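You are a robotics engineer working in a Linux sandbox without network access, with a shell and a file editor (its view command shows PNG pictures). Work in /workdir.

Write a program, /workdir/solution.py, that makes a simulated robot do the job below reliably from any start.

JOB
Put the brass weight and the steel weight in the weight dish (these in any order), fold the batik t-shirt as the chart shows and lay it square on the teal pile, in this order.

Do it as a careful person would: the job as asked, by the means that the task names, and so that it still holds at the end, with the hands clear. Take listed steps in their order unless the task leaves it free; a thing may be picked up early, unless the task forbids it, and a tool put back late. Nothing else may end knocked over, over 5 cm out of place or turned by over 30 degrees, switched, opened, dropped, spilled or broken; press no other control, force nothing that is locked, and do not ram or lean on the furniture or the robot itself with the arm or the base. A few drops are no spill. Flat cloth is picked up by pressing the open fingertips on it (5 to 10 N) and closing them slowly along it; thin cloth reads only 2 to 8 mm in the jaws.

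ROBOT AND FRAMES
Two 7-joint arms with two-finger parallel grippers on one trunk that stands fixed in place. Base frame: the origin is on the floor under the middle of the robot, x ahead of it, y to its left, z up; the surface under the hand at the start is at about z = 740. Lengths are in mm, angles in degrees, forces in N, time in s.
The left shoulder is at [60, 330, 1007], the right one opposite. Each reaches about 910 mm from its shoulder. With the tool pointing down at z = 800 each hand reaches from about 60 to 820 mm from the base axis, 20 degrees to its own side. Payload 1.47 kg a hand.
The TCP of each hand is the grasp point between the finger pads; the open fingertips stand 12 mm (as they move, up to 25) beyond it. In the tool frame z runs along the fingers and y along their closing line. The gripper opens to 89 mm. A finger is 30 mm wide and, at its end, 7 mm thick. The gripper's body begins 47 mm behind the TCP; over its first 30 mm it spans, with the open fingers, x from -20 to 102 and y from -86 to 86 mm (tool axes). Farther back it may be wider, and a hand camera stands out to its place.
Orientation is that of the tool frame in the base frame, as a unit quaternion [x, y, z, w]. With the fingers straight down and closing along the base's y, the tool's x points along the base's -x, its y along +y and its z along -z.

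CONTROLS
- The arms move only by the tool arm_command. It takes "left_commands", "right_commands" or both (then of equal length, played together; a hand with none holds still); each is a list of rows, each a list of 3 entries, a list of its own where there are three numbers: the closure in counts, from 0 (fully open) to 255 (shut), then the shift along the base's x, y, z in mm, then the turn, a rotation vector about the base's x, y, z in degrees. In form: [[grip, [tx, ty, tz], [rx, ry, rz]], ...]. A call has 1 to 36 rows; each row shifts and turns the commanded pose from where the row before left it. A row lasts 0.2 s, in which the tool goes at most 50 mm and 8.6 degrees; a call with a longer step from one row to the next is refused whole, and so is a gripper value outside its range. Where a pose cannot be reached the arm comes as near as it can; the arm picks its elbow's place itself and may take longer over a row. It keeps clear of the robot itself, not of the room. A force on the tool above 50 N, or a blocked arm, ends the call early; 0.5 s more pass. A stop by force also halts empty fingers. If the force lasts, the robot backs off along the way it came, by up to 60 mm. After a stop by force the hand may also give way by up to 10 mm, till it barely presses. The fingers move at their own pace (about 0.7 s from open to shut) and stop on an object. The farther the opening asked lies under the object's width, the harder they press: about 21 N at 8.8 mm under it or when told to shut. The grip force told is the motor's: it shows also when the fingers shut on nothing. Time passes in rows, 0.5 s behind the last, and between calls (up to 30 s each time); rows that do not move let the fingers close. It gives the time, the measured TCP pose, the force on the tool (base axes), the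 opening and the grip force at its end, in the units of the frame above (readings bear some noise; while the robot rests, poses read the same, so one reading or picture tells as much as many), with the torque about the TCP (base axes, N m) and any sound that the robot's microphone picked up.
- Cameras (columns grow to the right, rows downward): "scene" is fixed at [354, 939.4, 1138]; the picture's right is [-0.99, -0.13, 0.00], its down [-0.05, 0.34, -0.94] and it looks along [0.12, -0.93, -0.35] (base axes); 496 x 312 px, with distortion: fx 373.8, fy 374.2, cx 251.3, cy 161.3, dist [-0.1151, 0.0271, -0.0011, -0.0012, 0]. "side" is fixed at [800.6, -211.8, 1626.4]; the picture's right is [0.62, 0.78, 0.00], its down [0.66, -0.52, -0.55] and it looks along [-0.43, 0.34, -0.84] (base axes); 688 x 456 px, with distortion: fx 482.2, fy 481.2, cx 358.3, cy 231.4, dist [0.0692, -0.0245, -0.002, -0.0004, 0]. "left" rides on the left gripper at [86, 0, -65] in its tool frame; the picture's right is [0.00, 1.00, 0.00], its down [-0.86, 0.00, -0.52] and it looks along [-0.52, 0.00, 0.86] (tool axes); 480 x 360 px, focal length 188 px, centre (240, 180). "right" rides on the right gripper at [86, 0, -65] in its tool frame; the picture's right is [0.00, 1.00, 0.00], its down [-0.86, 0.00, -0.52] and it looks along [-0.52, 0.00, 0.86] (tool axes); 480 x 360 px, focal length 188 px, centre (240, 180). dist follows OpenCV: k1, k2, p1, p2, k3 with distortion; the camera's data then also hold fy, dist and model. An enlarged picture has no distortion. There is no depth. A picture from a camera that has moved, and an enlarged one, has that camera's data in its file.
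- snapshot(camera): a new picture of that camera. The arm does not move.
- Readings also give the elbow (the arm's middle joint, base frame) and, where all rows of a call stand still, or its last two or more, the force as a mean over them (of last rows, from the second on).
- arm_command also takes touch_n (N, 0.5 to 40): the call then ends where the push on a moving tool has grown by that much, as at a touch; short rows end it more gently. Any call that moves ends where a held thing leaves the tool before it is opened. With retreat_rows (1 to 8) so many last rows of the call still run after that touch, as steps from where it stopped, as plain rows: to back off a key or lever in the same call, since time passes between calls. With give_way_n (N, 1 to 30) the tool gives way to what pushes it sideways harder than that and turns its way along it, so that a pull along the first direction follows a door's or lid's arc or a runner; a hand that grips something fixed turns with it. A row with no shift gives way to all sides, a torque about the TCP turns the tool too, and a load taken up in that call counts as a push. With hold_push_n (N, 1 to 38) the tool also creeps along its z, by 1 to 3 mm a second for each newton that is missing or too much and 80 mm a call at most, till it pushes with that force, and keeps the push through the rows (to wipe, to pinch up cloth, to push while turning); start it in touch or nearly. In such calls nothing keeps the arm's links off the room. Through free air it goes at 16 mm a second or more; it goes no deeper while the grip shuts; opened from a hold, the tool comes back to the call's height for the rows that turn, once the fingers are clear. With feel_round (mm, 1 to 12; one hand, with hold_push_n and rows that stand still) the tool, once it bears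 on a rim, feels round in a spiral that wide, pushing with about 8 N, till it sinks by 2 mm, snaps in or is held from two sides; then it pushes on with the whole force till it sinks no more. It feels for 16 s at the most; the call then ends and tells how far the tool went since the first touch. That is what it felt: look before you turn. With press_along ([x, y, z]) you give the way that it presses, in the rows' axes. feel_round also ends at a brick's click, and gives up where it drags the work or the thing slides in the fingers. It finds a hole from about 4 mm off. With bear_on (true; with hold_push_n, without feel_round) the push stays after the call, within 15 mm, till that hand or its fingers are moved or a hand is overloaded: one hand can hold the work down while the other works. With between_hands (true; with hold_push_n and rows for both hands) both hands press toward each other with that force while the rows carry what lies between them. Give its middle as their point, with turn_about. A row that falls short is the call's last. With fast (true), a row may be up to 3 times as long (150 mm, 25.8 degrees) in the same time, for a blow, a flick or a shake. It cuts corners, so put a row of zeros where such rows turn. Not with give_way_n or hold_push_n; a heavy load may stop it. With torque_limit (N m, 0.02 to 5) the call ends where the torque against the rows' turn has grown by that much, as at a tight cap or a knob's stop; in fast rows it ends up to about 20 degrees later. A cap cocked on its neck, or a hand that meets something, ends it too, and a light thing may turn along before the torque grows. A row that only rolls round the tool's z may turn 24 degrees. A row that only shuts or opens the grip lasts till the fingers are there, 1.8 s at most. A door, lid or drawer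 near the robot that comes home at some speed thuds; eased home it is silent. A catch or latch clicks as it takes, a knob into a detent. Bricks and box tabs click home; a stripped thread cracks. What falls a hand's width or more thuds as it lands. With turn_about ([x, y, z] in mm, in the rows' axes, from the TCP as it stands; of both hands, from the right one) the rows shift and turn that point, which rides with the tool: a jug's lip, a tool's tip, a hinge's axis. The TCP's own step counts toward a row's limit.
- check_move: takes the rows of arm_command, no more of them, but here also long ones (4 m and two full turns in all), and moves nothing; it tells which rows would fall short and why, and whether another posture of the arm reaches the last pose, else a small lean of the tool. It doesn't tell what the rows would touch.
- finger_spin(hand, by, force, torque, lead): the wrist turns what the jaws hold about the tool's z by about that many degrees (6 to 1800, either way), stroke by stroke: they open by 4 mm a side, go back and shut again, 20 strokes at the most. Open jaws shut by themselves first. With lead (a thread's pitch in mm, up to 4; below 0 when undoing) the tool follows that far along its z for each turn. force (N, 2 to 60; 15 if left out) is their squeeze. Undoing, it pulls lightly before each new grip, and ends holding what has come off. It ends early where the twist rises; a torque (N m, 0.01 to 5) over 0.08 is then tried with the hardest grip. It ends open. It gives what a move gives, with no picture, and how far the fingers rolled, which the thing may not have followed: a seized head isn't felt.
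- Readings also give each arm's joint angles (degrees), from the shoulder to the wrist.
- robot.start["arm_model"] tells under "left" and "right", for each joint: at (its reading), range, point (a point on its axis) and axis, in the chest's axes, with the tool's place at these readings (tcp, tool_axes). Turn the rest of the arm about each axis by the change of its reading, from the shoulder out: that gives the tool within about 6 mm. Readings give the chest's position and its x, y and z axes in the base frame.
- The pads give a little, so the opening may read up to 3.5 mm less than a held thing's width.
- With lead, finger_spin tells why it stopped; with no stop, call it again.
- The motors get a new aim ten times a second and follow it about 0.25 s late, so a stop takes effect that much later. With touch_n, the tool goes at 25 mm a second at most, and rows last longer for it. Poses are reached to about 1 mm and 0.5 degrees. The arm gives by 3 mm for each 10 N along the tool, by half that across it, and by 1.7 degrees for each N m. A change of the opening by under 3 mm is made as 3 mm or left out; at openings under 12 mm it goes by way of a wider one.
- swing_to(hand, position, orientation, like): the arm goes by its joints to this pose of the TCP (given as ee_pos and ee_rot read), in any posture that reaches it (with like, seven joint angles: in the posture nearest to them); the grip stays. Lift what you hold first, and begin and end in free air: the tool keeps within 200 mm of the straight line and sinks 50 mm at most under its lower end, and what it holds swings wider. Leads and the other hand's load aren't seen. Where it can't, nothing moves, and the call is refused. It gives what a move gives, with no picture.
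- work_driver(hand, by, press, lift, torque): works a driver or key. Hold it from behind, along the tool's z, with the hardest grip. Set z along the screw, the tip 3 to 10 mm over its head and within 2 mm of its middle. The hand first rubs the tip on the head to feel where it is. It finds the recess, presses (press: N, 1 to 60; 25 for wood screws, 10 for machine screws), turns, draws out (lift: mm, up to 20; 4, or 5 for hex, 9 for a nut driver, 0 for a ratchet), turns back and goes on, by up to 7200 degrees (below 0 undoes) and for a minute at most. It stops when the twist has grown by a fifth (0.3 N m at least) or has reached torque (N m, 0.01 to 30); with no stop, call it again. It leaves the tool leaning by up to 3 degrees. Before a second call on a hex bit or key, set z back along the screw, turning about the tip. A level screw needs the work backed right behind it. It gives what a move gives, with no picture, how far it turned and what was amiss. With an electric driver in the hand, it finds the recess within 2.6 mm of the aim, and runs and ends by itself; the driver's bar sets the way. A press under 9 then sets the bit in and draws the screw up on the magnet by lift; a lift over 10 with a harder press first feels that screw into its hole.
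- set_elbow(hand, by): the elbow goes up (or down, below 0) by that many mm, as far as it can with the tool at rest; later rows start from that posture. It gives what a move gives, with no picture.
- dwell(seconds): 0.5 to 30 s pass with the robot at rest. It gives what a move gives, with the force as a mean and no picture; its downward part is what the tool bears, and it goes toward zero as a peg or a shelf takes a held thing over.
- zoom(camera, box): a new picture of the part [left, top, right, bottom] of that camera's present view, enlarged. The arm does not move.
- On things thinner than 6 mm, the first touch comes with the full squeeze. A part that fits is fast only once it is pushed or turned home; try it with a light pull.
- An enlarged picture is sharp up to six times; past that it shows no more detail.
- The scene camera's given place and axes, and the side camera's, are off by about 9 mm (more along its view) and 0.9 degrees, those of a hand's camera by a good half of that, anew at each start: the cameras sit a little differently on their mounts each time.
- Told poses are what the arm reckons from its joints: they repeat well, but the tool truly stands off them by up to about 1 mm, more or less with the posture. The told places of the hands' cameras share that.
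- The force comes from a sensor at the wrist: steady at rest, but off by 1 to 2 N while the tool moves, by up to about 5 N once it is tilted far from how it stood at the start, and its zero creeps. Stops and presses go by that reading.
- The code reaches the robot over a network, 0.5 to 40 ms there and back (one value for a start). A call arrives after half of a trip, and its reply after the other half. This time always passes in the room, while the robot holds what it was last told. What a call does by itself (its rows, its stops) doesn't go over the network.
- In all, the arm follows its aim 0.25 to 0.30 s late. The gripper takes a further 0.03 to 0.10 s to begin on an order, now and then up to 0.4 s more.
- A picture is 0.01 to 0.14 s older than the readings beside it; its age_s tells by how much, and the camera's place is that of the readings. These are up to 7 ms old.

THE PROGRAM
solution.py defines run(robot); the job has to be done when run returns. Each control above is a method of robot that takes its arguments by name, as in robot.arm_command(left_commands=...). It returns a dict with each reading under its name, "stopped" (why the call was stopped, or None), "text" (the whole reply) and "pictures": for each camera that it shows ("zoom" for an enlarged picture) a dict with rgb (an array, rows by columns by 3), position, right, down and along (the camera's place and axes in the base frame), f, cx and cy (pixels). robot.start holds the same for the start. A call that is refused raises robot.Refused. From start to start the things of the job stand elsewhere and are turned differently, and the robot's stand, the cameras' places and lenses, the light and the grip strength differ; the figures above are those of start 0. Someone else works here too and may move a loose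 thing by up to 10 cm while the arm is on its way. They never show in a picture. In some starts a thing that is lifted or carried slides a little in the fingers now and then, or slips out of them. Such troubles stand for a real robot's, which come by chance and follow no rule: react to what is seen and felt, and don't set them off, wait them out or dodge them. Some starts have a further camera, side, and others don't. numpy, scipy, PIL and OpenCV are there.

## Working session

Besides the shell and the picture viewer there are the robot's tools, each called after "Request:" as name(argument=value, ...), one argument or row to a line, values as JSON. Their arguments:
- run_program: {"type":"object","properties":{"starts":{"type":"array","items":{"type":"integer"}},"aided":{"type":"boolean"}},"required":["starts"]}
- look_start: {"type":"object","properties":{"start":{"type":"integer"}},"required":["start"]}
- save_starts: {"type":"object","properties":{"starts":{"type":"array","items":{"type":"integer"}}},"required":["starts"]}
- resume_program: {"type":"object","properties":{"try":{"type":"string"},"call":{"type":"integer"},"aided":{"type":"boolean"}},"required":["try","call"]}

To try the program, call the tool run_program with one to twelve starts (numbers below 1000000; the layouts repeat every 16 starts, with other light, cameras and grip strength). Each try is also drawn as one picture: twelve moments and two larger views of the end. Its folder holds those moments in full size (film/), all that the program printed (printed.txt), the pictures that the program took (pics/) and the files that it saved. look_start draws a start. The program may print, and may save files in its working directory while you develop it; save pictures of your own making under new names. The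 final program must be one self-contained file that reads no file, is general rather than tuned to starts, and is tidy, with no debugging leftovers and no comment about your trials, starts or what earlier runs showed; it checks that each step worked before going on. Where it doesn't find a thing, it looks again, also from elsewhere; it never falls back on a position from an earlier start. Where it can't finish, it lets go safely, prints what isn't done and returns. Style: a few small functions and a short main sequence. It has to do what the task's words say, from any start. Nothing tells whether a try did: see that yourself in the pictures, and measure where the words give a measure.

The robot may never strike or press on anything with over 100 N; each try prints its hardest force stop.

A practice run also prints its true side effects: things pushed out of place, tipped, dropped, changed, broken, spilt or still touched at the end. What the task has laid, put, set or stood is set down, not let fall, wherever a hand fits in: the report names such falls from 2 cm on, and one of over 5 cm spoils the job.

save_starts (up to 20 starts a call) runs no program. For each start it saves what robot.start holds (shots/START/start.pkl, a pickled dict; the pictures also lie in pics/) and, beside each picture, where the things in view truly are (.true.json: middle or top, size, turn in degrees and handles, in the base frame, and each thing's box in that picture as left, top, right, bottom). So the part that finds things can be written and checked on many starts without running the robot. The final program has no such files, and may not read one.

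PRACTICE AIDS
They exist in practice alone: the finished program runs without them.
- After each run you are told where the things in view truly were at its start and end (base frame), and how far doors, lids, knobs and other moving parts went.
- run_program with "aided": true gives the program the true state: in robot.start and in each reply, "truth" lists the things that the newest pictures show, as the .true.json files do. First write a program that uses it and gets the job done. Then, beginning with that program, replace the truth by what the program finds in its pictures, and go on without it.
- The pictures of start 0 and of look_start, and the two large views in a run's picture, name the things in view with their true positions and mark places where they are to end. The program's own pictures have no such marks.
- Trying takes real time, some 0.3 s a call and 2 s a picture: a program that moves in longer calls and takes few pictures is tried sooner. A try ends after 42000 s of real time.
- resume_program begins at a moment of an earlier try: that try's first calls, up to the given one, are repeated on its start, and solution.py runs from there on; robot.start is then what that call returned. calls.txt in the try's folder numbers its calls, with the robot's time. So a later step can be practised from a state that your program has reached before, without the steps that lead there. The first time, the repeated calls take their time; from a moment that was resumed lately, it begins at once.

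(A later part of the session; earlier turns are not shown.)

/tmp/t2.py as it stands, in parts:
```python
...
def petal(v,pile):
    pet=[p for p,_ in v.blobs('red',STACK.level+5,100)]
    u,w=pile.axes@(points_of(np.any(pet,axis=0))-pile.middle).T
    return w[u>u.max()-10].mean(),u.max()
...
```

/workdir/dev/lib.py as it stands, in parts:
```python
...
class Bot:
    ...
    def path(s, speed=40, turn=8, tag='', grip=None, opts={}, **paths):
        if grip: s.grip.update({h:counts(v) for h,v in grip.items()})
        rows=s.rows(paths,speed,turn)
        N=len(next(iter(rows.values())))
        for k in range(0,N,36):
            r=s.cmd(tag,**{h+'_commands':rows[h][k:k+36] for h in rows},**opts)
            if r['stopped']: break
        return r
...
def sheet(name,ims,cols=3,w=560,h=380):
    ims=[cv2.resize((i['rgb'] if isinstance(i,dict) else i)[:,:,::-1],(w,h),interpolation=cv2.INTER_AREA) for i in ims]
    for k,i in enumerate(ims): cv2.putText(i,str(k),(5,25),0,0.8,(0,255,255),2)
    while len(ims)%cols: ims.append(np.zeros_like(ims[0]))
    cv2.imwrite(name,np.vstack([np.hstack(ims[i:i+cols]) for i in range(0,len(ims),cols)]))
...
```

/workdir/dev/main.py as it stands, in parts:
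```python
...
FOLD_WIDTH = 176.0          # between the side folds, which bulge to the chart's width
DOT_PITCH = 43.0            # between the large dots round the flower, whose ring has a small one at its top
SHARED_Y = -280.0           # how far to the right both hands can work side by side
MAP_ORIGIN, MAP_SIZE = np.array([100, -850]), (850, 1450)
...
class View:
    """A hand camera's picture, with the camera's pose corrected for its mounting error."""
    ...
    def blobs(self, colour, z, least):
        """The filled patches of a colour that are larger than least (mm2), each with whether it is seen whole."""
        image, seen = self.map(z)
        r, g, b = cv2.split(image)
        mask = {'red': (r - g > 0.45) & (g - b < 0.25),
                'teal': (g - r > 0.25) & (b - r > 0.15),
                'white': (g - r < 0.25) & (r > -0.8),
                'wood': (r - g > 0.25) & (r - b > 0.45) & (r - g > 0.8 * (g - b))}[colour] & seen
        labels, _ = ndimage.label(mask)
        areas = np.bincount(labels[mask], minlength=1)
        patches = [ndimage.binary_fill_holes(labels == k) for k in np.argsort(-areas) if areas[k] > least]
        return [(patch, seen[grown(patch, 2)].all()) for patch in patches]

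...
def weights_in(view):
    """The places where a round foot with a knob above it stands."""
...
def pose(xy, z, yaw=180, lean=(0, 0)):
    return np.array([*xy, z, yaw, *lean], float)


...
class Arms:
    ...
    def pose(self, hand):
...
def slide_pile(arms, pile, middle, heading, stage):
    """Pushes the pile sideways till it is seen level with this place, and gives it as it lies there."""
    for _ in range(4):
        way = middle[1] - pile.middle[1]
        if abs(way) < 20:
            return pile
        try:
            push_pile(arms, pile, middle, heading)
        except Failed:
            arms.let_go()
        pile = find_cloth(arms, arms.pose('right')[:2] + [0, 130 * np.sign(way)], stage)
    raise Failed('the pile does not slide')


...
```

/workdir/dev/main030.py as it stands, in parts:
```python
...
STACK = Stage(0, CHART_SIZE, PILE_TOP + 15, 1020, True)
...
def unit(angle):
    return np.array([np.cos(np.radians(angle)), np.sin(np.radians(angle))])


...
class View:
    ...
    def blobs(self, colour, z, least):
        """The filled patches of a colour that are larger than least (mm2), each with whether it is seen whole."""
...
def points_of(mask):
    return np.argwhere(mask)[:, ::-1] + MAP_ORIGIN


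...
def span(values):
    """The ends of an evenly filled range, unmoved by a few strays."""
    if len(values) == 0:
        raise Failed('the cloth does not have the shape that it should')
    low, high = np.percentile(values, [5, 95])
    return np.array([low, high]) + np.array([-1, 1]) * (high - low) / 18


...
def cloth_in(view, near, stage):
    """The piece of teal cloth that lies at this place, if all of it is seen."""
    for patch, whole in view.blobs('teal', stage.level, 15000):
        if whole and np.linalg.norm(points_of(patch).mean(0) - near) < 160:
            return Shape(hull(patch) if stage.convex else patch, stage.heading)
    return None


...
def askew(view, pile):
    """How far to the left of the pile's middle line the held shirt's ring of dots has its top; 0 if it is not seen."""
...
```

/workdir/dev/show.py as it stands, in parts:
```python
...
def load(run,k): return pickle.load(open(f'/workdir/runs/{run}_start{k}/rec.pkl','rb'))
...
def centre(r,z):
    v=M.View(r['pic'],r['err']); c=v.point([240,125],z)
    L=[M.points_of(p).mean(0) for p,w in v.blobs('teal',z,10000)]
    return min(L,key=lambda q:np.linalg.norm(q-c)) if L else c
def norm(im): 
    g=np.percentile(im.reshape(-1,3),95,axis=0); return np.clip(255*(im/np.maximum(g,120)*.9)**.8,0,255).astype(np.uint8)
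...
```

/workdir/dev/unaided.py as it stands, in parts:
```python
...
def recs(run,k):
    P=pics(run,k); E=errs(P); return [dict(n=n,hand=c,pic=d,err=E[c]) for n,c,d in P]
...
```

```bash
cd /workdir && ls runs/033_start360 runs/033_start360/pics | head -80; head -70 runs/033_start360/calls.txt | cut -c1-200; cat dev/unaided.py; cat dev/skew.py; cat dev/build.py
```

```text
runs/033_start360:
calls.txt
film
film.png
pics
printed.txt
solution.py

runs/033_start360/pics:
000_left.json
000_left.png
000_right.json
000_right.png
000_scene.json
000_scene.png
000_side.json
000_side.png
005_right.json
005_right.png
009_left.json
009_left.png
012_left.json
012_left.png
014_left.json
014_left.png
017_left.json
017_left.png
019_left.json
019_left.png
022_left.json
022_left.png
024_left.json
024_left.png
028_right.json
028_right.png
030_right.json
030_right.png
032_right.json
032_right.png
035_right.json
035_right.png
037_right.json
037_right.png
040_right.json
040_right.png
042_right.json
042_right.png
046_left.json
046_left.png
048_left.json
048_left.png
051_left.json
051_left.png
055_right.json
055_right.png
059_left.json
059_left.png
070_left.json
070_left.png
072_left.json
072_left.png
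075_left.json
075_left.png
078_right.json
078_right.png
082_left.json
082_left.png
093_left.json
093_left.png
096_left.json
096_left.png
098_left.json
098_left.png
102_right.json
102_right.png
106_left.json
106_left.png
116_left.json
116_left.png
118_left.json
1 3.4 s swing_to
2 6.5 s swing_to
3 10.1 s arm_command
4 10.1 s snapshot
5 13.5 s swing_to
6 16.6 s arm_command
7 16.6 s snapshot
8 18.5 s arm_command
9 18.5 s snapshot
10 21.1 s arm_command
11 21.1 s snapshot
12 25.3 s arm_command
13 25.3 s snapshot
14 27.2 s arm_command
15 27.2 s snapshot
16 32.7 s arm_command
17 32.7 s snapshot
18 34.6 s arm_command
19 34.6 s snapshot
20 37.1 s swing_to
21 40.0 s arm_command
22 40.0 s snapshot
23 41.9 s arm_command
24 41.9 s snapshot
25 44.6 s arm_command
26 44.6 s snapshot
27 48.3 s arm_command
28 48.3 s snapshot
29 51.0 s arm_command
30 51.1 s snapshot
31 56.5 s arm_command
32 56.5 s snapshot
33 58.5 s arm_command
34 58.6 s snapshot
35 61.6 s swing_to
36 63.2 s arm_command
37 63.2 s snapshot
38 64.6 s arm_command
39 64.6 s snapshot
40 67.2 s arm_command
41 67.2 s snapshot
42 70.5 s swing_to
43 73.0 s arm_command
44 73.0 s snapshot
45 76.3 s swing_to
46 79.2 s arm_command
47 79.3 s snapshot
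48 81.6 s arm_command
49 84.1 s arm_command
50 86.1 s arm_command
51 88.2 s arm_command
52 89.8 s arm_command
53 90.8 s arm_command
54 91.7 s arm_command
55 93.1 s arm_command
56 93.1 s snapshot
57 94.5 s arm_command
58 94.5 s snapshot
59 97.0 s arm_command
60 97.0 s snapshot
61 99.5 s swing_to
62 102.0 s arm_command
63 102.0 s snapshot
64 105.1 s swing_to
65 109.7 s arm_command
66 109.7 s snapshot
67 112.3 s arm_command
68 114.8 s arm_command
69 115.9 s arm_command
70 117.4 s arm_command
"""python dev/unaided.py RUN: sheets and measures of a plain (uninstrumented) run. True end pose of the pile's top shirt from dev/ends_RUN.py"""
import sys,glob,json,re; sys.path.insert(0,'/workdir/dev')
from show import *
from scipy.optimize import least_squares
np.set_printoptions(precision=0,suppress=True)
def pics(run,k):
    out=[]
    for p in sorted(glob.glob(f'/workdir/runs/{run}_start{k}/pics/*.json')):
        n,cam=os.path.basename(p)[:-5].split('_',1)
        if cam not in('left','right') or int(n)==0: continue
        d=json.load(open(p)); d['position']=np.array(d['position']); d['rgb']=cv2.imread(p[:-4]+'png')[:,:,::-1].copy(); out.append((int(n),cam,d))
    return out
def calib(L):
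    S=[]
    for _,_,d in L:
        v=M.View(d,np.zeros(6)); f=M.flower_in(v)
        if f is not None: S.append((d,v.pixel(np.r_[f,744]),f))
    mis=lambda x:np.r_[np.ravel([M.View(d,x[:6]).point(p,744)-x[6:] for d,p,_ in S])/.7,x[:3]/4,x[3:6]/.4]
    return least_squares(mis,np.r_[np.zeros(6),S[0][2]],loss='soft_l1',f_scale=2).x[:6]
def errs(P):
    i=[j for j,p in enumerate(P) if p[1]=='left'][0]
    return dict(left=calib(P[i:i+7]),right=calib(P[i+7:i+14]))
def recs(run,k):
    P=pics(run,k); E=errs(P); return [dict(n=n,hand=c,pic=d,err=E[c]) for n,c,d in P]
if __name__=='__main__':
    run=sys.argv[1]; ends=eval(open(f'/workdir/dev/ends_{run}.py').read()); S=[k for k in starts(run) if k in ends]; A=[];B=[]
    for k in S:
        R=recs(run,k); x,y,yaw,nx,ny=ends[k]; c=np.array([x,y]); r=R[-1]
        im=norm(top(r,c,150,150,797,.8,yaw+90)).copy(); cv2.rectangle(im,(75,50),(300,325),(255,255,0),1); A.append(im)
        ax=np.array([M.unit(yaw+90),M.unit(yaw+180)]); st=M.cloth_in(M.View(r['pic'],r['err']),c,M.STACK); q=(st.points-c)@ax.T
        print(k,'outline',q.min(0),q.max(0),'size',np.ptp(q,axis=0),'neck',(np.array([nx,ny])-c)@ax.T,'turn %.1f'%(st.heading-yaw-90))
        i=[j for j,r in enumerate(R) if r['hand']=='left'][-1]; r=R[i-1]; B.append(norm(top(r,centre(r,750),150,150,750,.8,-90)))
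    sheet('/tmp/c.png',A,S,4,(375,375)); sheet('/tmp/a.png',B,S,4,(300,300))
    # oblique view: the last picture before the final push (stack seen from the shared place) and the labelled end view
    ims=[cv2.imread(f'/workdir/runs/{run}_start{k}/film.png')[600:1000,640:1280,::-1] for k in S]; sheet('/tmp/e.png',ims,S,4,(480,300))
    ims=[cv2.imread(f'/workdir/runs/{run}_start{k}/film.png')[600:1000,0:640,::-1] for k in S]; sheet('/tmp/d.png',ims,S,4,(480,300))
import sys; sys.path.insert(0,'/workdir/dev')
from unaided import *
ims=[];lab=[]
for run in sys.argv[1:]:
  ends=eval(open(f'/workdir/dev/ends_{run}.py').read())
  for k in ends:
    R=recs(run,k); i=[j for j,r in enumerate(R) if r['hand']=='left'][-1]; V=lambda r,s=False:M.View(r['pic'],r['err'],s)
    pile=M.cloth_in(V(R[i-2]),centre(R[i-2],772),M.PILE); a=M.askew(V(R[i],True),pile)
    x,y,yaw,nx,ny=ends[k]; nv=(np.array([nx-x,ny-y]))@M.unit(yaw+180)
    r=R[i+1]; st=M.cloth_in(V(r),pile.middle,M.STACK); q=(st.points-pile.middle)@pile.axes.T
    v=V(r); pet=[(M.points_of(p).mean(0)-pile.middle)@pile.axes.T for p,_ in v.blobs('red',812,150)]
    u,w=q.T
    print(k,'askew %5.1f turn %4.1f'%(a,np.clip((1-a)/3.3,-6,6)),'neck %3.0f'%nv,'flower',np.mean(pet,0),len(pet),'pile hd %.1f'%pile.heading,'near',M.span(w[abs(u+90)<8]),'far',M.span(w[abs(u-70)<8]),'over',M.overhang(st,pile))
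"""python dev/build.py RUN [variants-file]: solution.py = main.py (+ probe.py with the variants)."""
import sys, shutil
run=sys.argv[1]; s=open('/workdir/dev/main.py').read(); shutil.copy('/workdir/dev/main.py',f'/workdir/dev/main{run}.py')
if len(sys.argv)>2: s+='\n\n'+open(sys.argv[2]).read()+'\n'+open('/workdir/dev/probe.py').read()
open('/workdir/solution.py','w').write(s)
```

```bash
cd /workdir && cat > /tmp/w.py <<'E'
import sys; sys.path.insert(0,'/workdir/dev')
from unaided import *
for k in range(360,372):
    R=recs('033',k)
    out=[]
    for r in R[15:40]:
        v=M.View(r['pic'],r['err'])
        w=M.weights_in(v)
        if w: out.append(f"{r['n']}{r['hand'][0]}:"+' '.join(str(x.astype(int)) for x in w))
    print(k,' | '.join(out))
E
python /tmp/w.py; sed -n 44,125p runs/033_start360/calls.txt | tr '\n' ';'
```

```text
360 46l:[391 175] | 48l:[391 173] | 51l:[392 173] [ 327 -146] | 55r:[ 325 -142] | 59l:[391 173] | 70l:[340 328] | 72l:[339 328] | 75l:[ 327 -146] [339 331] | 78r:[ 326 -143] | 82l:[ 328 -144] | 93l:[340 328] | 96l:[340 328] | 98l:[338 332] [ 322 -152] | 102r:[ 321 -149] | 106l:[ 323 -150] | 116l:[340 328] [342 271] | 118l:[339 328] [342 270] | 122r:[340 273] [338 331] | 137r:[340 275] [338 333] | 150r:[341 276] | 165r:[341 276] [340 334]
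361 47l:[439 125] | 51l:[439 124] [ 372 -292] | 55r:[ 371 -292] | 59l:[440 124] | 70l:[338 278] | 72l:[338 279] | 75l:[337 281] [ 371 -293] | 78r:[ 372 -292] | 81r:[ 372 -291] | 93l:[338 222] [339 278] | 95l:[338 279] [338 222] | 99r:[337 225] [337 282] | 115r:[337 226] [338 283] | 128r:[337 226] [338 284] | 135l:[343 228] | 144r:[337 226] [338 283] | 159r:[338 226] [338 284]
362 47l:[488 171] | 49l:[487 169] | 52l:[487 171] [ 377 -153] | 56r:[ 379 -150] | 60l:[488 170] | 71l:[389 328] | 73l:[387 330] | 76l:[388 332] [ 377 -153] | 80r:[ 379 -150] | 84l:[ 378 -149] | 95l:[389 328] [391 272] | 97l:[388 327] [390 271] | 101r:[391 274] [389 330] | 116r:[391 275] [389 331] | 129r:[392 276] [390 333] | 136l:[399 283] | 144r:[393 275] [390 332] | 159r:[392 276] [390 333]
363 47l:[329  37] | 49l:[329  35] | 51l:[330  39] | 55r:[328  41] [ 406 -305] | 59l:[329  41] | 71l:[341 278] | 73l:[341 279] | 75l:[339 282] | 79r:[ 406 -305] | 81r:[ 404 -305] | 94l:[341 279] [341 223] | 96l:[341 279] [341 223] | 100r:[340 224] [341 279] | 115r:[340 225] [340 280] | 128r:[340 226] [340 282] | 136l:[347 233] | 144r:[340 227] [341 282] | 159r:[341 226] [341 282]
364 47l:[389  71] | 49l:[387  69] | 52l:[389  69] [ 385 -253] | 56r:[ 382 -249] [388  72] | 60l:[388  69] | 71l:[391 228] | 73l:[390 229] | 76l:[389 232] [ 385 -254] | 79r:[ 382 -249] | 82r:[ 383 -251] | 94l:[390 228] [391 173] | 96l:[390 228] [390 173] | 100r:[390 179] [390 234] | 116r:[389 180] [391 236] | 128r:[390 180] | 136l:[396 180] [397 237] | 145r:[390 178] [391 234] | 159r:[390 178] [391 234]
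365 47l:[446 136] | 49l:[446 133] | 52l:[446 133] [ 380 -204] | 56r:[ 380 -200] | 60l:[446 134] | 71l:[389 277] | 73l:[389 278] | 76l:[387 281] [ 381 -203] | 79r:[ 379 -200] | 83l:[ 381 -200] | 94l:[390 221] [389 277] | 96l:[389 277] [390 221] | 100r:[389 226] [388 283] | 115r:[390 226] [389 282] | 128r:[390 227] [389 285] | 136l:[396 229] | 144r:[390 227] [389 283] | 159r:[390 227] [389 283]
366 47l:[380 197] | 49l:[381 196] | 52l:[380 197] [ 279 -151] | 56r:[ 279 -148] | 60l:[380 196] | 71l:[289 330] | 73l:[289 330] | 76l:[287 335] [ 279 -152] | 79r:[ 278 -149] | 83l:[ 282 -149] | 94l:[289 330] [288 273] | 97l:[289 330] [287 272] | 100r:[289 276] [292 334] | 116r:[288 277] [289 336] | 129r:[288 277] [291 336] | 145r:[287 280] [289 338] | 157r:[ 364 -214] | 160r:[289 278] [291 337]
367 47l:[482 266] | 49l:[481 267] | 51l:[482 265] | 55r:[ 429 -196] | 59l:[482 265] | 70l:[389 380] | 72l:[389 379] | 75l:[387 384] | 79r:[ 429 -196] | 83l:[ 428 -195] | 93l:[389 380] [389 324] | 96l:[388 380] [388 323] | 99r:[386 327] [387 385] | 114r:[387 329] [388 386] | 128r:[388 331] | 144r:[388 331] | 159r:[388 331]
368 47l:[389 251] | 49l:[388 251] | 51l:[389 250] | 55r:[ 390 -210] | 59l:[390 250] | 70l:[288 378] | 72l:[288 378] | 75l:[286 381] | 78r:[ 391 -209] | 82l:[ 390 -210] | 94l:[288 378] | 96l:[288 378] | 98l:[356 -42] [286 381] | 102r:[359 -38] | 106l:[358 -39] | 116l:[288 378] [289 322] | 118l:[287 378] [289 321] | 122r:[290 327] [288 383] | 137r:[289 327] [289 384] | 150r:[290 327] [289 385] | 166r:[289 328]
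369 47l:[384 -16] | 49l:[384 -16] | 51l:[383 -11] | 55r:[383  -9] | 59l:[386 -11] | 70l:[388 230] | 72l:[388 231] | 75l:[387 234] | 79r:[ 492 -355] | 81r:[ 492 -354] | 94l:[390 175] [388 229] | 96l:[389 229] [389 173] | 100r:[388 177] [386 234] | 115r:[389 178] [387 235] | 128r:[389 178] [388 236] | 136l:[395 238] [397 180] | 144r:[390 178] [388 235] | 159r:[389 177] [388 234] | 178r:[389 181] | 188r:[388 182]
370 47l:[274 -19] | 49l:[274 -20] | 52l:[273 -17] | 56r:[273 -13] [ 391 -367] | 60l:[275 -16] | 71l:[281  66] | 73l:[280  63] | 76l:[282  64] | 79r:[279  66] [ 392 -367] | 83l:[281  64] | 94l:[289 228] | 96l:[289 228] | 98l:[287 232] | 102r:[ 391 -367] | 104r:[ 393 -368] | 117l:[289 227] [289 170] | 119l:[288 228] [288 170] | 122r:[285 174] [287 231] | 150r:[286 175] [287 234] | 157l:[292 176] [292 235] | 166r:[287 174] [288 232]
371 47l:[277 130] | 49l:[278 129] | 52l:[277 131] [ 313 -195] | 56r:[278 137] [ 314 -194] | 60l:[278 132] | 71l:[292 379] | 73l:[291 379] | 76l:[290 383] [ 313 -195] | 79r:[ 314 -194] | 83l:[ 313 -194] | 94l:[292 380] [292 323] | 97l:[291 379] [291 323] | 100r:[291 327] [292 385] | 116r:[291 329] [291 386] | 129r:[291 330] [292 387] | 145r:[290 331] | 159r:[ 382 -213] | 162r:[289 332]
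44 73.0 s snapshot;45 76.3 s swing_to;46 79.2 s arm_command;47 79.3 s snapshot;48 81.6 s arm_command;49 84.1 s arm_command;50 86.1 s arm_command;51 88.2 s arm_command;52 89.8 s arm_command;53 90.8 s arm_command;54 91.7 s arm_command;55 93.1 s arm_command;56 93.1 s snapshot;57 94.5 s arm_command;58 94.5 s snapshot;59 97.0 s arm_command;60 97.0 s snapshot;61 99.5 s swing_to;62 102.0 s arm_command;63 102.0 s snapshot;64 105.1 s swing_to;65 109.7 s arm_command;66 109.7 s snapshot;67 112.3 s arm_command;68 114.8 s arm_command;69 115.9 s arm_command;70 117.4 s arm_command;71 118.6 s arm_command;72 120.3 s arm_command;73 121.0 s arm_command;74 123.2 s arm_command;75 123.2 s snapshot;76 125.3 s arm_command;77 125.4 s snapshot;78 128.9 s arm_command;79 128.9 s snapshot;80 131.2 s swing_to;81 133.7 s arm_command;82 133.7 s snapshot;83 137.0 s swing_to;84 141.4 s arm_command;85 141.4 s snapshot;86 143.4 s arm_command;87 146.7 s arm_command;88 147.8 s arm_command;89 151.8 s arm_command;90 153.4 s arm_command;91 154.3 s arm_command;92 156.2 s arm_command;93 157.7 s arm_command;94 157.7 s snapshot;95 159.0 s arm_command;96 159.1 s snapshot;97 162.2 s swing_to;98 165.1 s arm_command;99 165.1 s snapshot;100 168.2 s swing_to;101 171.1 s swing_to;102 172.6 s arm_command;103 179.6 s arm_command;104 185.2 s arm_command;105 190.3 s arm_command;106 191.4 s arm_command;107 192.6 s arm_command;108 194.3 s arm_command;109 196.6 s swing_to;110 199.7 s arm_command;111 199.7 s snapshot;112 201.9 s swing_to;113 203.6 s swing_to;114 205.0 s arm_command;115 207.9 s arm_command;116 210.9 s arm_command;117 211.8 s arm_command;118 212.9 s arm_command;119 214.5 s arm_command;120 216.3 s swing_to;121 219.6 s arm_command;122 219.6 s snapshot;123 221.6 s swing_to;124 224.9 s swing_to;125 226.2 s arm_command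;
```

```bash
cd /workdir && cat > /tmp/w2.py <<'E'
import sys; sys.path.insert(0,'/workdir/dev')
from unaided import *
ims=[];lab=[]
for k,ns in ((360,(82,106,118)),(368,(82,106,118)),(370,(60,83,119))):
    R={r['n']:r for r in recs('033',k)}
    for n in ns:
        ims.append(R[n]['pic']['rgb']); lab.append(f'{k}/{n}')
sheet('/tmp/w.png',ims,lab,3,(480,360))
E
python /tmp/w2.py; for k in 360 368 370; do echo == $k; cat runs/033_start$k/printed.txt; done; sed -n 45,75p runs/033_start368/calls.txt | tr '\n' ';'; echo; sed -n 45,75p runs/033_start370/calls.txt | tr '\n' ';'
```

```text
== 360
== 368
== 370
45 76.5 s swing_to;46 78.4 s arm_command;47 78.4 s snapshot;48 80.2 s arm_command;49 82.8 s arm_command;50 83.9 s arm_command;51 86.8 s arm_command;52 88.4 s arm_command;53 89.4 s arm_command;54 90.3 s arm_command;55 91.6 s arm_command;56 91.6 s snapshot;57 93.0 s arm_command;58 93.0 s snapshot;59 96.2 s arm_command;60 96.2 s snapshot;61 98.5 s swing_to;62 101.2 s arm_command;63 101.2 s snapshot;64 104.4 s swing_to;65 108.9 s arm_command;66 108.9 s snapshot;67 111.0 s arm_command;68 114.2 s arm_command;69 115.4 s arm_command;70 118.2 s arm_command;71 120.1 s arm_command;72 121.8 s arm_command;73 122.5 s arm_command;74 124.7 s arm_command;75 124.7 s snapshot;
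45 82.3 s swing_to;46 85.6 s arm_command;47 85.6 s snapshot;48 87.5 s arm_command;49 90.0 s arm_command;50 91.2 s arm_command;51 93.3 s arm_command;52 95.2 s arm_command;53 96.8 s arm_command;54 97.6 s arm_command;55 98.7 s arm_command;56 98.7 s snapshot;57 100.1 s arm_command;58 100.1 s snapshot;59 102.8 s arm_command;60 102.8 s snapshot;61 105.5 s swing_to;62 107.0 s arm_command;63 107.0 s snapshot;64 110.2 s swing_to;65 112.7 s arm_command;66 112.8 s snapshot;67 114.7 s arm_command;68 117.3 s arm_command;69 118.5 s arm_command;70 120.6 s arm_command;71 122.3 s arm_command;72 123.2 s arm_command;73 124.2 s arm_command;74 125.6 s arm_command;75 125.6 s snapshot;
```

View /tmp/w.png

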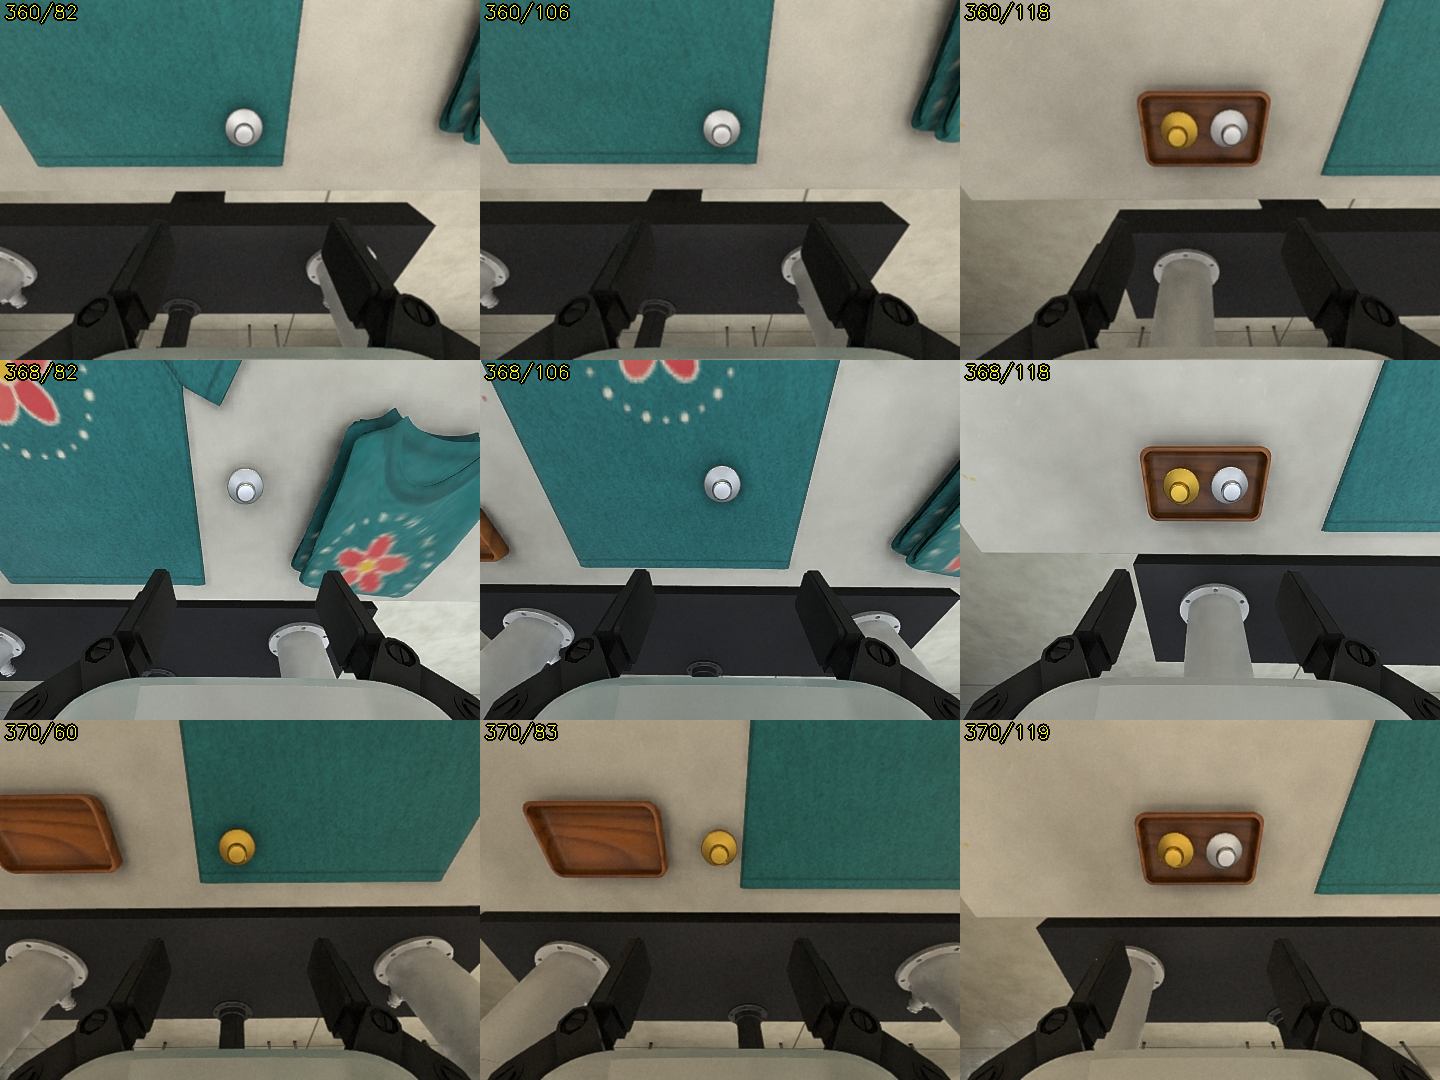

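```bash
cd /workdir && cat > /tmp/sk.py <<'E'
import sys; sys.path.insert(0,'/workdir/dev')
from unaided import *
import pickle
out=[];ims=[];lab=[]
for run in ('024','030','033'):
  ends=eval(open(f'/workdir/dev/ends_{run}.py').read())
  for k in ends:
    if k==349: continue
    R=recs(run,k); i=[j for j,r in enumerate(R) if r['hand']=='left'][-1]; V=lambda r,s=False:M.View(r['pic'],r['err'],s)
    pile=M.cloth_in(V(R[i-2]),centre(R[i-2],772),M.PILE)
    if pile is None: print(k,'no pile'); continue
    view=V(R[i],True); a=M.askew(view,pile)
    pet=[M.points_of(p) for p,_ in view.blobs('red',M.STACK.level+5,100)]
    u,v=pile.axes@(np.concatenate(pet)-pile.middle).T
    tip=v[u>u.max()-10].mean()
    x,y,yaw,nx,ny=ends[k]; nv=(np.array([nx-x,ny-y]))@M.unit(yaw+180)
    print(run,k,'dots %5.1f tip %5.1f at u %4.0f'%(a,tip,u.max()),'n',len(pet),[len(p) for p in pet],'v range',M.span(v),'neck %3.0f'%nv)
    out.append((run,k,R[i],pile.middle,pile.heading,a,tip,nv))
    if run=='033': ims.append(R[i]['pic']['rgb']); lab.append(k)
pickle.dump(out,open('/tmp/sk.pkl','wb'))
sheet('/tmp/w.png',ims,lab,4,(400,300))
E
python /tmp/sk.py; grep -n "def askew" -A12 dev/main024.py dev/main030.py | cut -c1-170; grep -n "askew(" dev/main024.py dev/main030.py
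```

```text
024 336 dots  -0.0 tip   0.6 at u   27 n 6 [696, 680, 433, 422, 295, 292] v range [-35.  41.] neck  -4
024 337 dots  13.3 tip  15.4 at u   37 n 6 [834, 754, 465, 429, 422, 351] v range [-29.  43.] neck  16
024 338 dots   9.3 tip   8.2 at u   28 n 5 [852, 799, 433, 323, 256] v range [-32.  35.] neck   2
024 339 dots  10.8 tip  11.6 at u   39 n 6 [1076, 846, 712, 608, 429, 419] v range [-37.  41.] neck  10
024 340 dots  -1.7 tip  -0.0 at u   29 n 6 [797, 784, 437, 353, 234, 193] v range [-35.  37.] neck  -1
024 341 dots   3.5 tip   2.7 at u   20 n 5 [927, 808, 442, 413, 355] v range [-30.  39.] neck  -4
024 342 dots  18.3 tip  16.2 at u   32 n 6 [804, 753, 416, 407, 341, 146] v range [-28.  38.] neck  11
024 343 dots  12.3 tip  10.3 at u   25 n 6 [817, 424, 361, 359, 270, 221] v range [-29.  35.] neck  13
024 344 dots  -0.1 tip   5.3 at u   29 n 6 [840, 699, 438, 405, 388, 140] v range [-28.  44.] neck   0
024 345 dots   8.4 tip   8.7 at u   37 n 7 [870, 659, 431, 387, 262, 178, 126] v range [-28.  38.] neck   2
024 346 dots  11.8 tip  14.0 at u   42 n 7 [943, 793, 427, 411, 205, 204, 137] v range [-28.  45.] neck   3
024 347 dots  13.4 tip   9.0 at u   37 n 5 [1064, 874, 430, 393, 389] v range [-35.  36.] neck   9
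030 348 dots  19.5 tip  16.9 at u   37 n 4 [1954, 889, 435, 429] v range [-30.  40.] neck   6
030 350 dots  11.6 tip  12.2 at u   21 n 5 [856, 809, 422, 361, 231] v range [-28.  45.] neck   2
030 351 dots  14.7 tip  12.6 at u   18 n 5 [820, 442, 441, 405, 293] v range [-30.  31.] neck  -0
030 352 dots   3.3 tip   5.8 at u   25 n 6 [771, 680, 411, 352, 186, 145] v range [-32.  39.] neck   3
030 353 dots  13.8 tip  11.4 at u   41 n 5 [1387, 801, 754, 412, 391] v range [-36.  41.] neck  14
030 354 dots  13.3 tip  14.8 at u   49 n 8 [855, 747, 501, 423, 411, 395, 262, 196] v range [-28.  48.] neck   9
030 355 dots  16.5 tip  13.2 at u   29 n 6 [867, 662, 497, 427, 406, 301] v range [-32.  43.] neck   4
030 356 dots  19.1 tip  14.5 at u   40 n 4 [1931, 785, 425, 305] v range [-31.  41.] neck   6
030 357 dots   4.2 tip   4.7 at u   35 n 4 [1549, 797, 417, 399] v range [-33.  37.] neck   2
030 358 dots  13.9 tip  14.5 at u   41 n 5 [1272, 825, 434, 405, 368] v range [-31.  42.] neck  23
030 359 dots   4.1 tip   4.4 at u   35 n 6 [863, 667, 553, 504, 431, 416] v range [-35.  43.] neck   5
033 360 dots  20.3 tip  16.8 at u   27 n 5 [1059, 865, 811, 422, 351] v range [-31.  44.] neck   5
033 361 dots   8.9 tip  10.7 at u   30 n 6 [872, 719, 657, 609, 536, 424] v range [-31.  46.] neck  -6
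033 362 dots  11.2 tip  11.3 at u   32 n 5 [1196, 852, 483, 462, 424] v range [-28.  49.] neck   4
033 363 dots   6.2 tip   5.2 at u   30 n 4 [1360, 832, 417, 331] v range [-30.  39.] neck  -2
033 364 dots  -5.9 tip  -6.4 at u   39 n 6 [769, 732, 422, 417, 414, 367] v range [-42.  38.] neck   1
033 365 dots   9.7 tip  11.1 at u   22 n 6 [860, 507, 429, 408, 326, 251] v range [-32.  42.] neck   4
033 366 dots  15.0 tip  13.0 at u   34 n 6 [810, 764, 450, 417, 400, 394] v range [-28.  41.] neck   4
033 367 dots  -1.4 tip   1.9 at u   43 n 4 [2100, 821, 425, 364] v range [-33.  40.] neck  -2
033 368 dots   0.5 tip   0.2 at u   39 n 7 [840, 742, 641, 640, 421, 421, 214] v range [-33.  42.] neck  -6
033 369 dots  16.7 tip  14.7 at u   31 n 5 [1248, 907, 521, 443, 301] v range [-28.  35.] neck   6
033 370 dots  27.6 tip  23.4 at u   36 n 4 [1825, 858, 426, 423] v range [-27.  40.] neck  14
033 371 dots  10.9 tip   8.9 at u   28 n 6 [861, 548, 545, 435, 428, 413] v range [-34.  44.] neck   5
dev/main024.py:681:def askew(view, pile):
dev/main024.py-682-    """How far to the left of the pile's middle line the held shirt's ring of dots has its top; 0 if it is not seen."""
dev/main024.py-683-    cloth = view.blobs('teal', STACK.level + 5, 5000)
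dev/main024.py-684-    dots = [(points_of(patch) - pile.middle) @ pile.axes.T for patch, _ in view.blobs('white', STACK.level + 5, 8)
dev/main024.py-685-            if cloth and patch.sum() < 200 and cloth[0][0][patch].all()]
dev/main024.py-686-    farthest = sorted(dots, key=lambda dot: -dot[:, 0].mean())[:4]
dev/main024.py-687-    large = [dot.mean(0) for dot in sorted(farthest, key=len)[-2:]]
dev/main024.py-688-    if len(large) < 2 or (abs(abs(large[0] - large[1]) - [0, 40]) > 12).any():
dev/main024.py-689-        return 0
dev/main024.py-690-    return (large[0] + large[1])[1] / 2
dev/main024.py-691-
dev/main024.py-692-
dev/main024.py-693-def turn_onto_pile(arms, packet, pile, opening, least):
--
dev/main030.py:682:def askew(view, pile):
dev/main030.py-683-    """How far to the left of the pile's middle line the held shirt's ring of dots has its top; 0 if it is not seen."""
dev/main030.py-684-    cloth = view.blobs('teal', STACK.level + 5, 5000)
dev/main030.py-685-    dots = [(points_of(patch) - pile.middle) @ pile.axes.T for patch, _ in view.blobs('white', STACK.level + 5, 8)
dev/main030.py-686-            if cloth and patch.sum() < 200 and cloth[0][0][patch].all()]
dev/main030.py-687-    farthest = sorted(dots, key=lambda dot: -dot[:, 0].mean())[:4]
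dev/main030.py-688-    large = [dot.mean(0) for dot in sorted(farthest, key=len)[-2:]]
dev/main030.py-689-    if len(large) < 2 or (abs(abs(large[0] - large[1]) - [0, 40]) > 12).any():
dev/main030.py-690-        return 0
dev/main030.py-691-    return (large[0] + large[1])[1] / 2
dev/main030.py-692-
dev/main030.py-693-
dev/main030.py-694-def turn_onto_pile(arms, packet, pile, opening, least):
dev/main024.py:681:def askew(view, pile):
dev/main024.py:717:        turn = np.clip((1 - askew(arms.view('left'), pile)) / 3.3, -6, 6)
dev/main030.py:682:def askew(view, pile):
dev/main030.py:718:        turn = np.clip((1 - askew(arms.view('left'), pile)) / 3.3, -6, 6)
```

View /tmp/w.png

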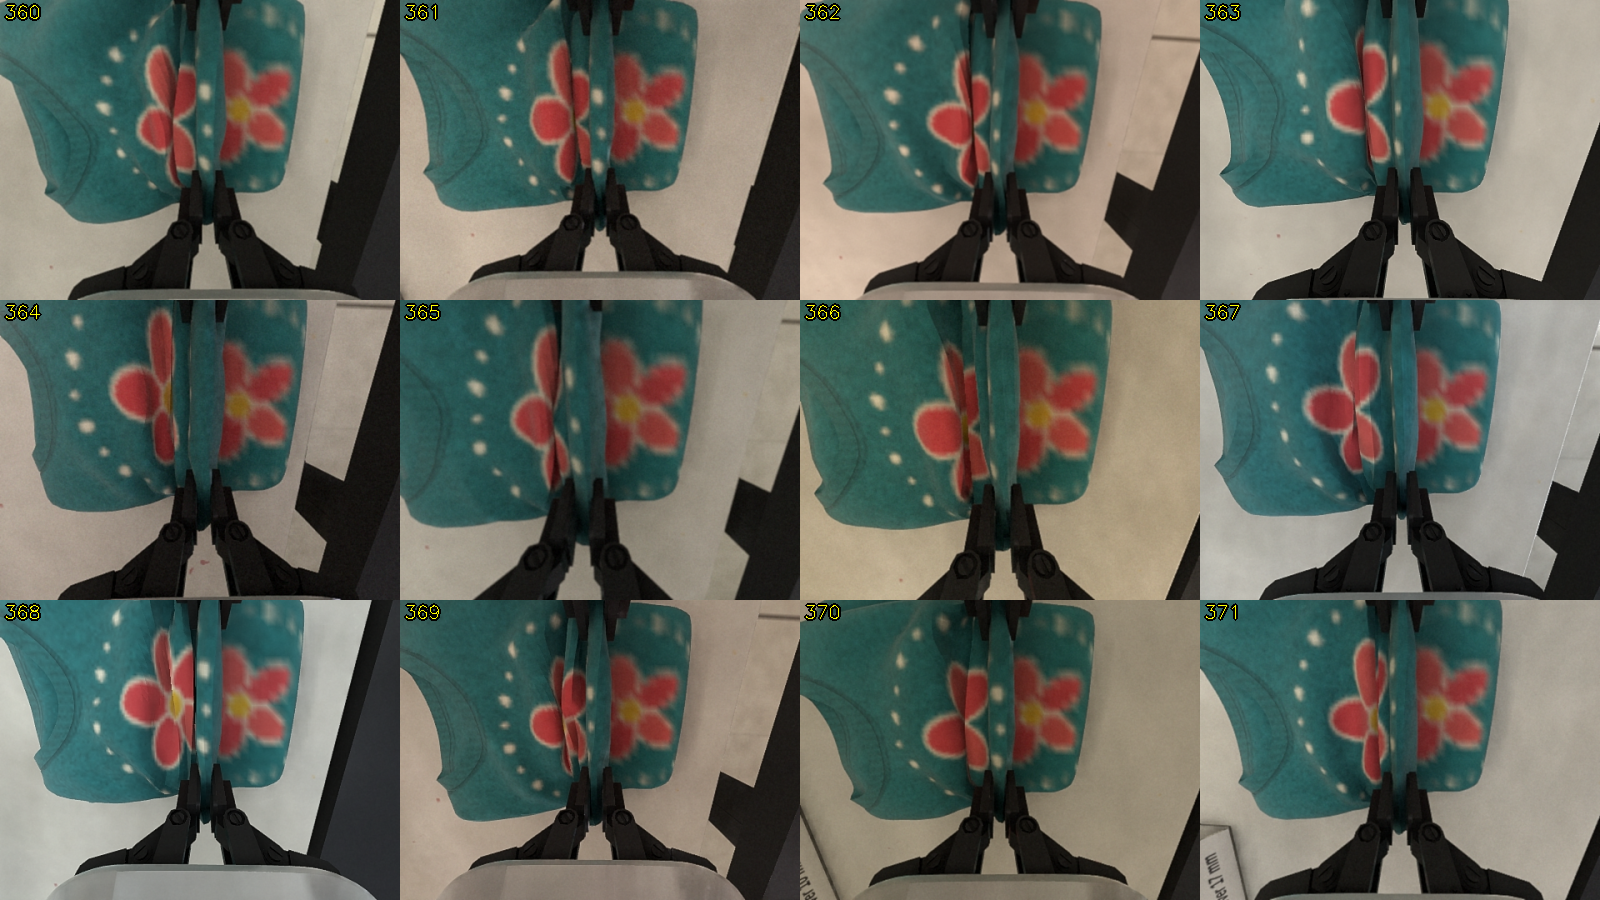

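```bash
cd /workdir && python - <<'E'
s=open('dev/main.py').read()
a=s.index('def askew(view, pile):'); b=s.index('def turn_onto_pile')
s=s[:a]+'''def askew(view, pile):
    """How far to the left of the pile's middle line the held shirt's top petal points; 0 if it is not seen."""
    petals = [points_of(patch) - pile.middle for patch, _ in view.blobs('red', STACK.level + 5, 100)]
    petals = [petal for petal in petals if np.linalg.norm(petal.mean(0)) < 90]
    if not petals:
        return 0
    u, v = pile.axes @ np.concatenate(petals).T
    return v[u > u.max() - 10].mean() if u.max() > 0 else 0


'''+s[b:]
def rep(x,y):
    global s
    assert s.count(x)==1,x
    s=s.replace(x,y)
rep("DOT_PITCH = 43.0            # between the large dots round the flower, whose ring has a small one at its top\n","")
rep("                'white': (g - r < 0.25) & (r > -0.8),\n","")
rep("pile)) / 3.3, -6, 6)","pile)) / 2.8, -6, 6)")
rep("arms.pose('right')[:2] + [0, 130 * np.sign(way)], stage)","arms.pose('right')[:2] + 130 * np.sign(way) * unit(heading + 90), stage)")
open('dev/main.py','w').write(s)
E
diff dev/good033.py dev/main.py; awk 'length>120' dev/main.py; grep -n "white\|DOT_" dev/main.py
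python - <<'E'
import sys,pickle; sys.path.insert(0,'/workdir/dev')
from show import *
import types
for run,k,r,mid,hd,a,tip,nv in pickle.load(open('/tmp/sk.pkl','rb')):
    p=types.SimpleNamespace(middle=mid,axes=np.array([M.unit(hd),M.unit(hd+90)]))
    n=M.askew(M.View(r['pic'],r['err'],True),p)
    print(k,'%.1f %.1f | old turn %.1f new %.1f'%(tip,n,np.clip((1-a)/3.3,-6,6),np.clip((1-n)/2.8,-6,6)),end=';  ')
E
echo; python dev/fake.py | tail -15; python -m pyflakes dev/main.py 2>&1 | head
```

```text
28d27
< DOT_PITCH = 43.0            # between the large dots round the flower, whose ring has a small one at its top
89d87
<                 'white': (g - r < 0.25) & (r > -0.8),
674c672
<         pile = find_cloth(arms, arms.pose('right')[:2] + [0, 130 * np.sign(way)], stage)
---
>         pile = find_cloth(arms, arms.pose('right')[:2] + 130 * np.sign(way) * unit(heading + 90), stage)
685,689c683,686
<     """How far to the left of the pile's middle line the held shirt's ring of dots has its top; 0 if it is not seen."""
<     cloth = view.blobs('teal', STACK.level + 5, 5000)
<     dots = [points_of(patch) for patch, _ in view.blobs('white', STACK.level + 5, 8)
<             if cloth and patch.sum() < 200 and cloth[0][0][patch].all()]
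<     if len(dots) < 3:
---
>     """How far to the left of the pile's middle line the held shirt's top petal points; 0 if it is not seen."""
>     petals = [points_of(patch) - pile.middle for patch, _ in view.blobs('red', STACK.level + 5, 100)]
>     petals = [petal for petal in petals if np.linalg.norm(petal.mean(0)) < 90]
>     if not petals:
691,693c688,689
<     u, v = pile.axes @ (np.concatenate(dots) - pile.middle).T
<     wave = np.exp(2j * np.pi * (v[u > u.max() - 18] - 10) / DOT_PITCH).mean()
<     return 10 + DOT_PITCH * np.angle(-wave) / (2 * np.pi)
---
>     u, v = pile.axes @ np.concatenate(petals).T
>     return v[u > u.max() - 10].mean() if u.max() > 0 else 0
720c716
<         turn = np.clip((1 - askew(arms.view('left'), pile)) / 3.3, -6, 6)
---
>         turn = np.clip((1 - askew(arms.view('left'), pile)) / 2.8, -6, 6)
336 0.6 0.6 | old turn 0.3 new 0.1;  337 15.4 15.4 | old turn -3.7 new -5.2;  338 8.2 8.2 | old turn -2.5 new -2.6;  339 11.6 11.6 | old turn -3.0 new -3.8;  340 -0.0 -0.0 | old turn 0.8 new 0.4;  341 2.7 2.7 | old turn -0.7 new -0.6;  342 16.2 16.2 | old turn -5.2 new -5.4;  343 10.3 10.3 | old turn -3.4 new -3.3;  344 5.3 5.3 | old turn 0.3 new -1.5;  345 8.7 8.7 | old turn -2.2 new -2.8;  346 14.0 14.0 | old turn -3.3 new -4.6;  347 9.0 9.0 | old turn -3.8 new -2.9;  348 16.9 16.9 | old turn -5.6 new -5.7;  350 12.2 12.2 | old turn -3.2 new -4.0;  351 12.6 12.6 | old turn -4.2 new -4.1;  352 5.8 5.8 | old turn -0.7 new -1.7;  353 11.4 11.4 | old turn -3.9 new -3.7;  354 14.8 14.8 | old turn -3.7 new -4.9;  355 13.2 13.2 | old turn -4.7 new -4.4;  356 14.5 14.5 | old turn -5.5 new -4.8;  357 4.7 4.7 | old turn -1.0 new -1.3;  358 14.5 14.5 | old turn -3.9 new -4.8;  359 4.4 4.4 | old turn -0.9 new -1.2;  360 16.8 16.8 | old turn -5.9 new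 -5.6;  361 10.7 10.7 | old turn -2.4 new -3.5;  362 11.3 11.3 | old turn -3.1 new -3.7;  363 5.2 5.2 | old turn -1.6 new -1.5;  364 -6.4 -6.4 | old turn 2.1 new 2.7;  365 11.1 11.1 | old turn -2.6 new -3.6;  366 13.0 13.0 | old turn -4.2 new -4.3;  367 1.9 1.9 | old turn 0.7 new -0.3;  368 0.2 0.2 | old turn 0.2 new 0.3;  369 14.7 14.7 | old turn -4.7 new -4.9;  370 23.4 23.4 | old turn -6.0 new -6.0;  371 8.9 8.9 | old turn -3.0 new -2.8;  
python3.13: No module named pyflakes
```

```bash
cd /workdir && cat dev/fake.py; python dev/fake.py; echo rc $?
```

```text
"""Runs solution.py against a stand-in robot that replays recorded views (logic test only)."""
import sys,os,pickle,importlib.util,numpy as np,cv2
from scipy.spatial.transform import Rotation as Ro
sys.path.insert(0,'/workdir/dev')
spec=importlib.util.spec_from_file_location('sol','/workdir/solution.py'); M=importlib.util.module_from_spec(spec); spec.loader.exec_module(M)
REC=pickle.load(open('/workdir/runs/020_start95/rec.pkl','rb')); L=[r for r in REC if r['kind']=='look']
def after(tag,n=0):
    i=[j for j,r in enumerate(REC) if tag in r['tag']][-1]; return [r for r in REC[i+1:] if r['kind']=='look'][n]
class Fake:
    class Refused(Exception): pass
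    def __init__(s,fail=()):
        s.start=pickle.load(open('/workdir/shots/15/start.pkl','rb')); s.st={k:v for k,v in s.start.items() if k!='pictures'}; s.n=0; s.pinches=0; s.fail=list(fail); s.queue=None; s.yaw={}
    def set(s,h,p,R):
        s.st[h+'_ee_pos']=np.array(p); s.st[h+'_ee_rot']=R.as_quat()
    def wind(s,h,yaw):
        b=M.bearing(h,s.st[h+'_ee_pos']); s.st[h+'_joint angles']=[0]*6+[(yaw-b-180)*M.SIDE[h]]; s.yaw[h]=yaw
    def swing_to(s,hand,position,orientation,like):
        s.set(hand,position,Ro.from_quat(orientation)); s.st[hand+'_joint angles']=like; s.yaw[hand]=M.bearing(hand,np.array(position))+180+M.SIDE[hand]*like[6]; s.st['stopped']=None; return dict(s.st)
    def arm_command(s,left_commands=None,right_commands=None,**o):
        s.st['stopped']=None; s.st['time']+=1
        for h,rows in (('left',left_commands),('right',right_commands)):
            if not rows: continue
            assert 1<=len(rows)<=36
            for g,t,r in rows:
                assert np.linalg.norm(t)<=50 and np.linalg.norm(r)<=8.6 and 0<=g<=255,(g,t,r)
                s.set(h,s.st[h+'_ee_pos']+np.array(t),Ro.from_rotvec(r,degrees=True)*Ro.from_quat(s.st[h+'_ee_rot'])); s.wind(h,s.yaw[h]+r[2])
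            if g<255: s.st[h+'_opening']=89*(1-g/255)
            elif 'hold_push_n' in o: s.st[h+'_opening']=8.
            elif len(rows)==1 and s.st[h+'_opening']>30: s.st[h+'_opening']=20.
        if 'hold_push_n' in o:
            s.pinches+=1
            if s.fail and s.fail[0]==s.pinches: s.fail.pop(0); s.pinches-=1; s.st['left_opening']=0.3
        return dict(s.st)
    def zoom(s,camera,box): return dict(pictures=dict(zoom=s.start['pictures']['scene']))
    def snapshot(s,camera):
        import traceback
        names=[f.name for f in traceback.extract_stack()]
        if '_mark' in names: return dict(pictures={camera:L[0]['pic']})
        if 'fold_shirt' not in names and 'stack_shirt' not in names:
            s.n+=1; return dict(pictures={camera:L[s.n-1]['pic']})
        if 'find_collar' in names:
            r=after('fold_side'); v=M.View(r['pic'],r['err']); R=Ro.from_quat(s.st[camera+'_ee_rot'])
            pic=dict(r['pic'],position=s.st[camera+'_ee_pos']+R.apply([86,0,-65]),right=R.apply([0,1,0]),down=R.apply([-.8563,0,-.5165]),along=R.apply([-.5165,0,.8563]))
            w=M.View(pic,[x['err'] for x in L if x['hand']==camera][-1]); H=lambda V,d:V.projection@np.c_[np.eye(3)[:,:2],np.r_[d,746]-V.position]
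            pic['rgb']=cv2.warpPerspective(r['pic']['rgb'],H(w,[-12,70])@np.linalg.inv(H(v,[0,0])),(480,360),borderValue=(200,200,200)); cv2.imwrite('/tmp/c_'+camera+'.png',pic['rgb'][:,:,::-1]); return dict(pictures={camera:pic})
        if 'stack_shirt' in names:
            y=s.st['right_ee_pos'][1]
            r=after('fold_hem',3) if y>-150 else after('fold_hem',1) if y<-340 else after('fold_hem',2) if s.pinches<4 else after('lay_on_pile')
        else: r=[[x for x in REC[:[j for j,q in enumerate(REC) if 'turn_face' in q['tag']][0]] if x['kind']=='look'][-1],after('turn_face_down'),after('fold_side'),after('fold_hem',3)][s.pinches]
        return dict(pictures={camera:r['pic']})
os.makedirs('/tmp/fake_start300',exist_ok=True); os.chdir('/tmp/fake_start300'); open('log.txt','w')
M.run(Fake([int(a) for a in sys.argv[1:]]))
rc 0
```

```bash
cd /workdir && python dev/build.py 034 && cmp solution.py dev/main.py && python dev/fake.py; echo rc $?; python dev/fake.py 1 4; echo rc $?
```

```text
rc 0
rc 0
```

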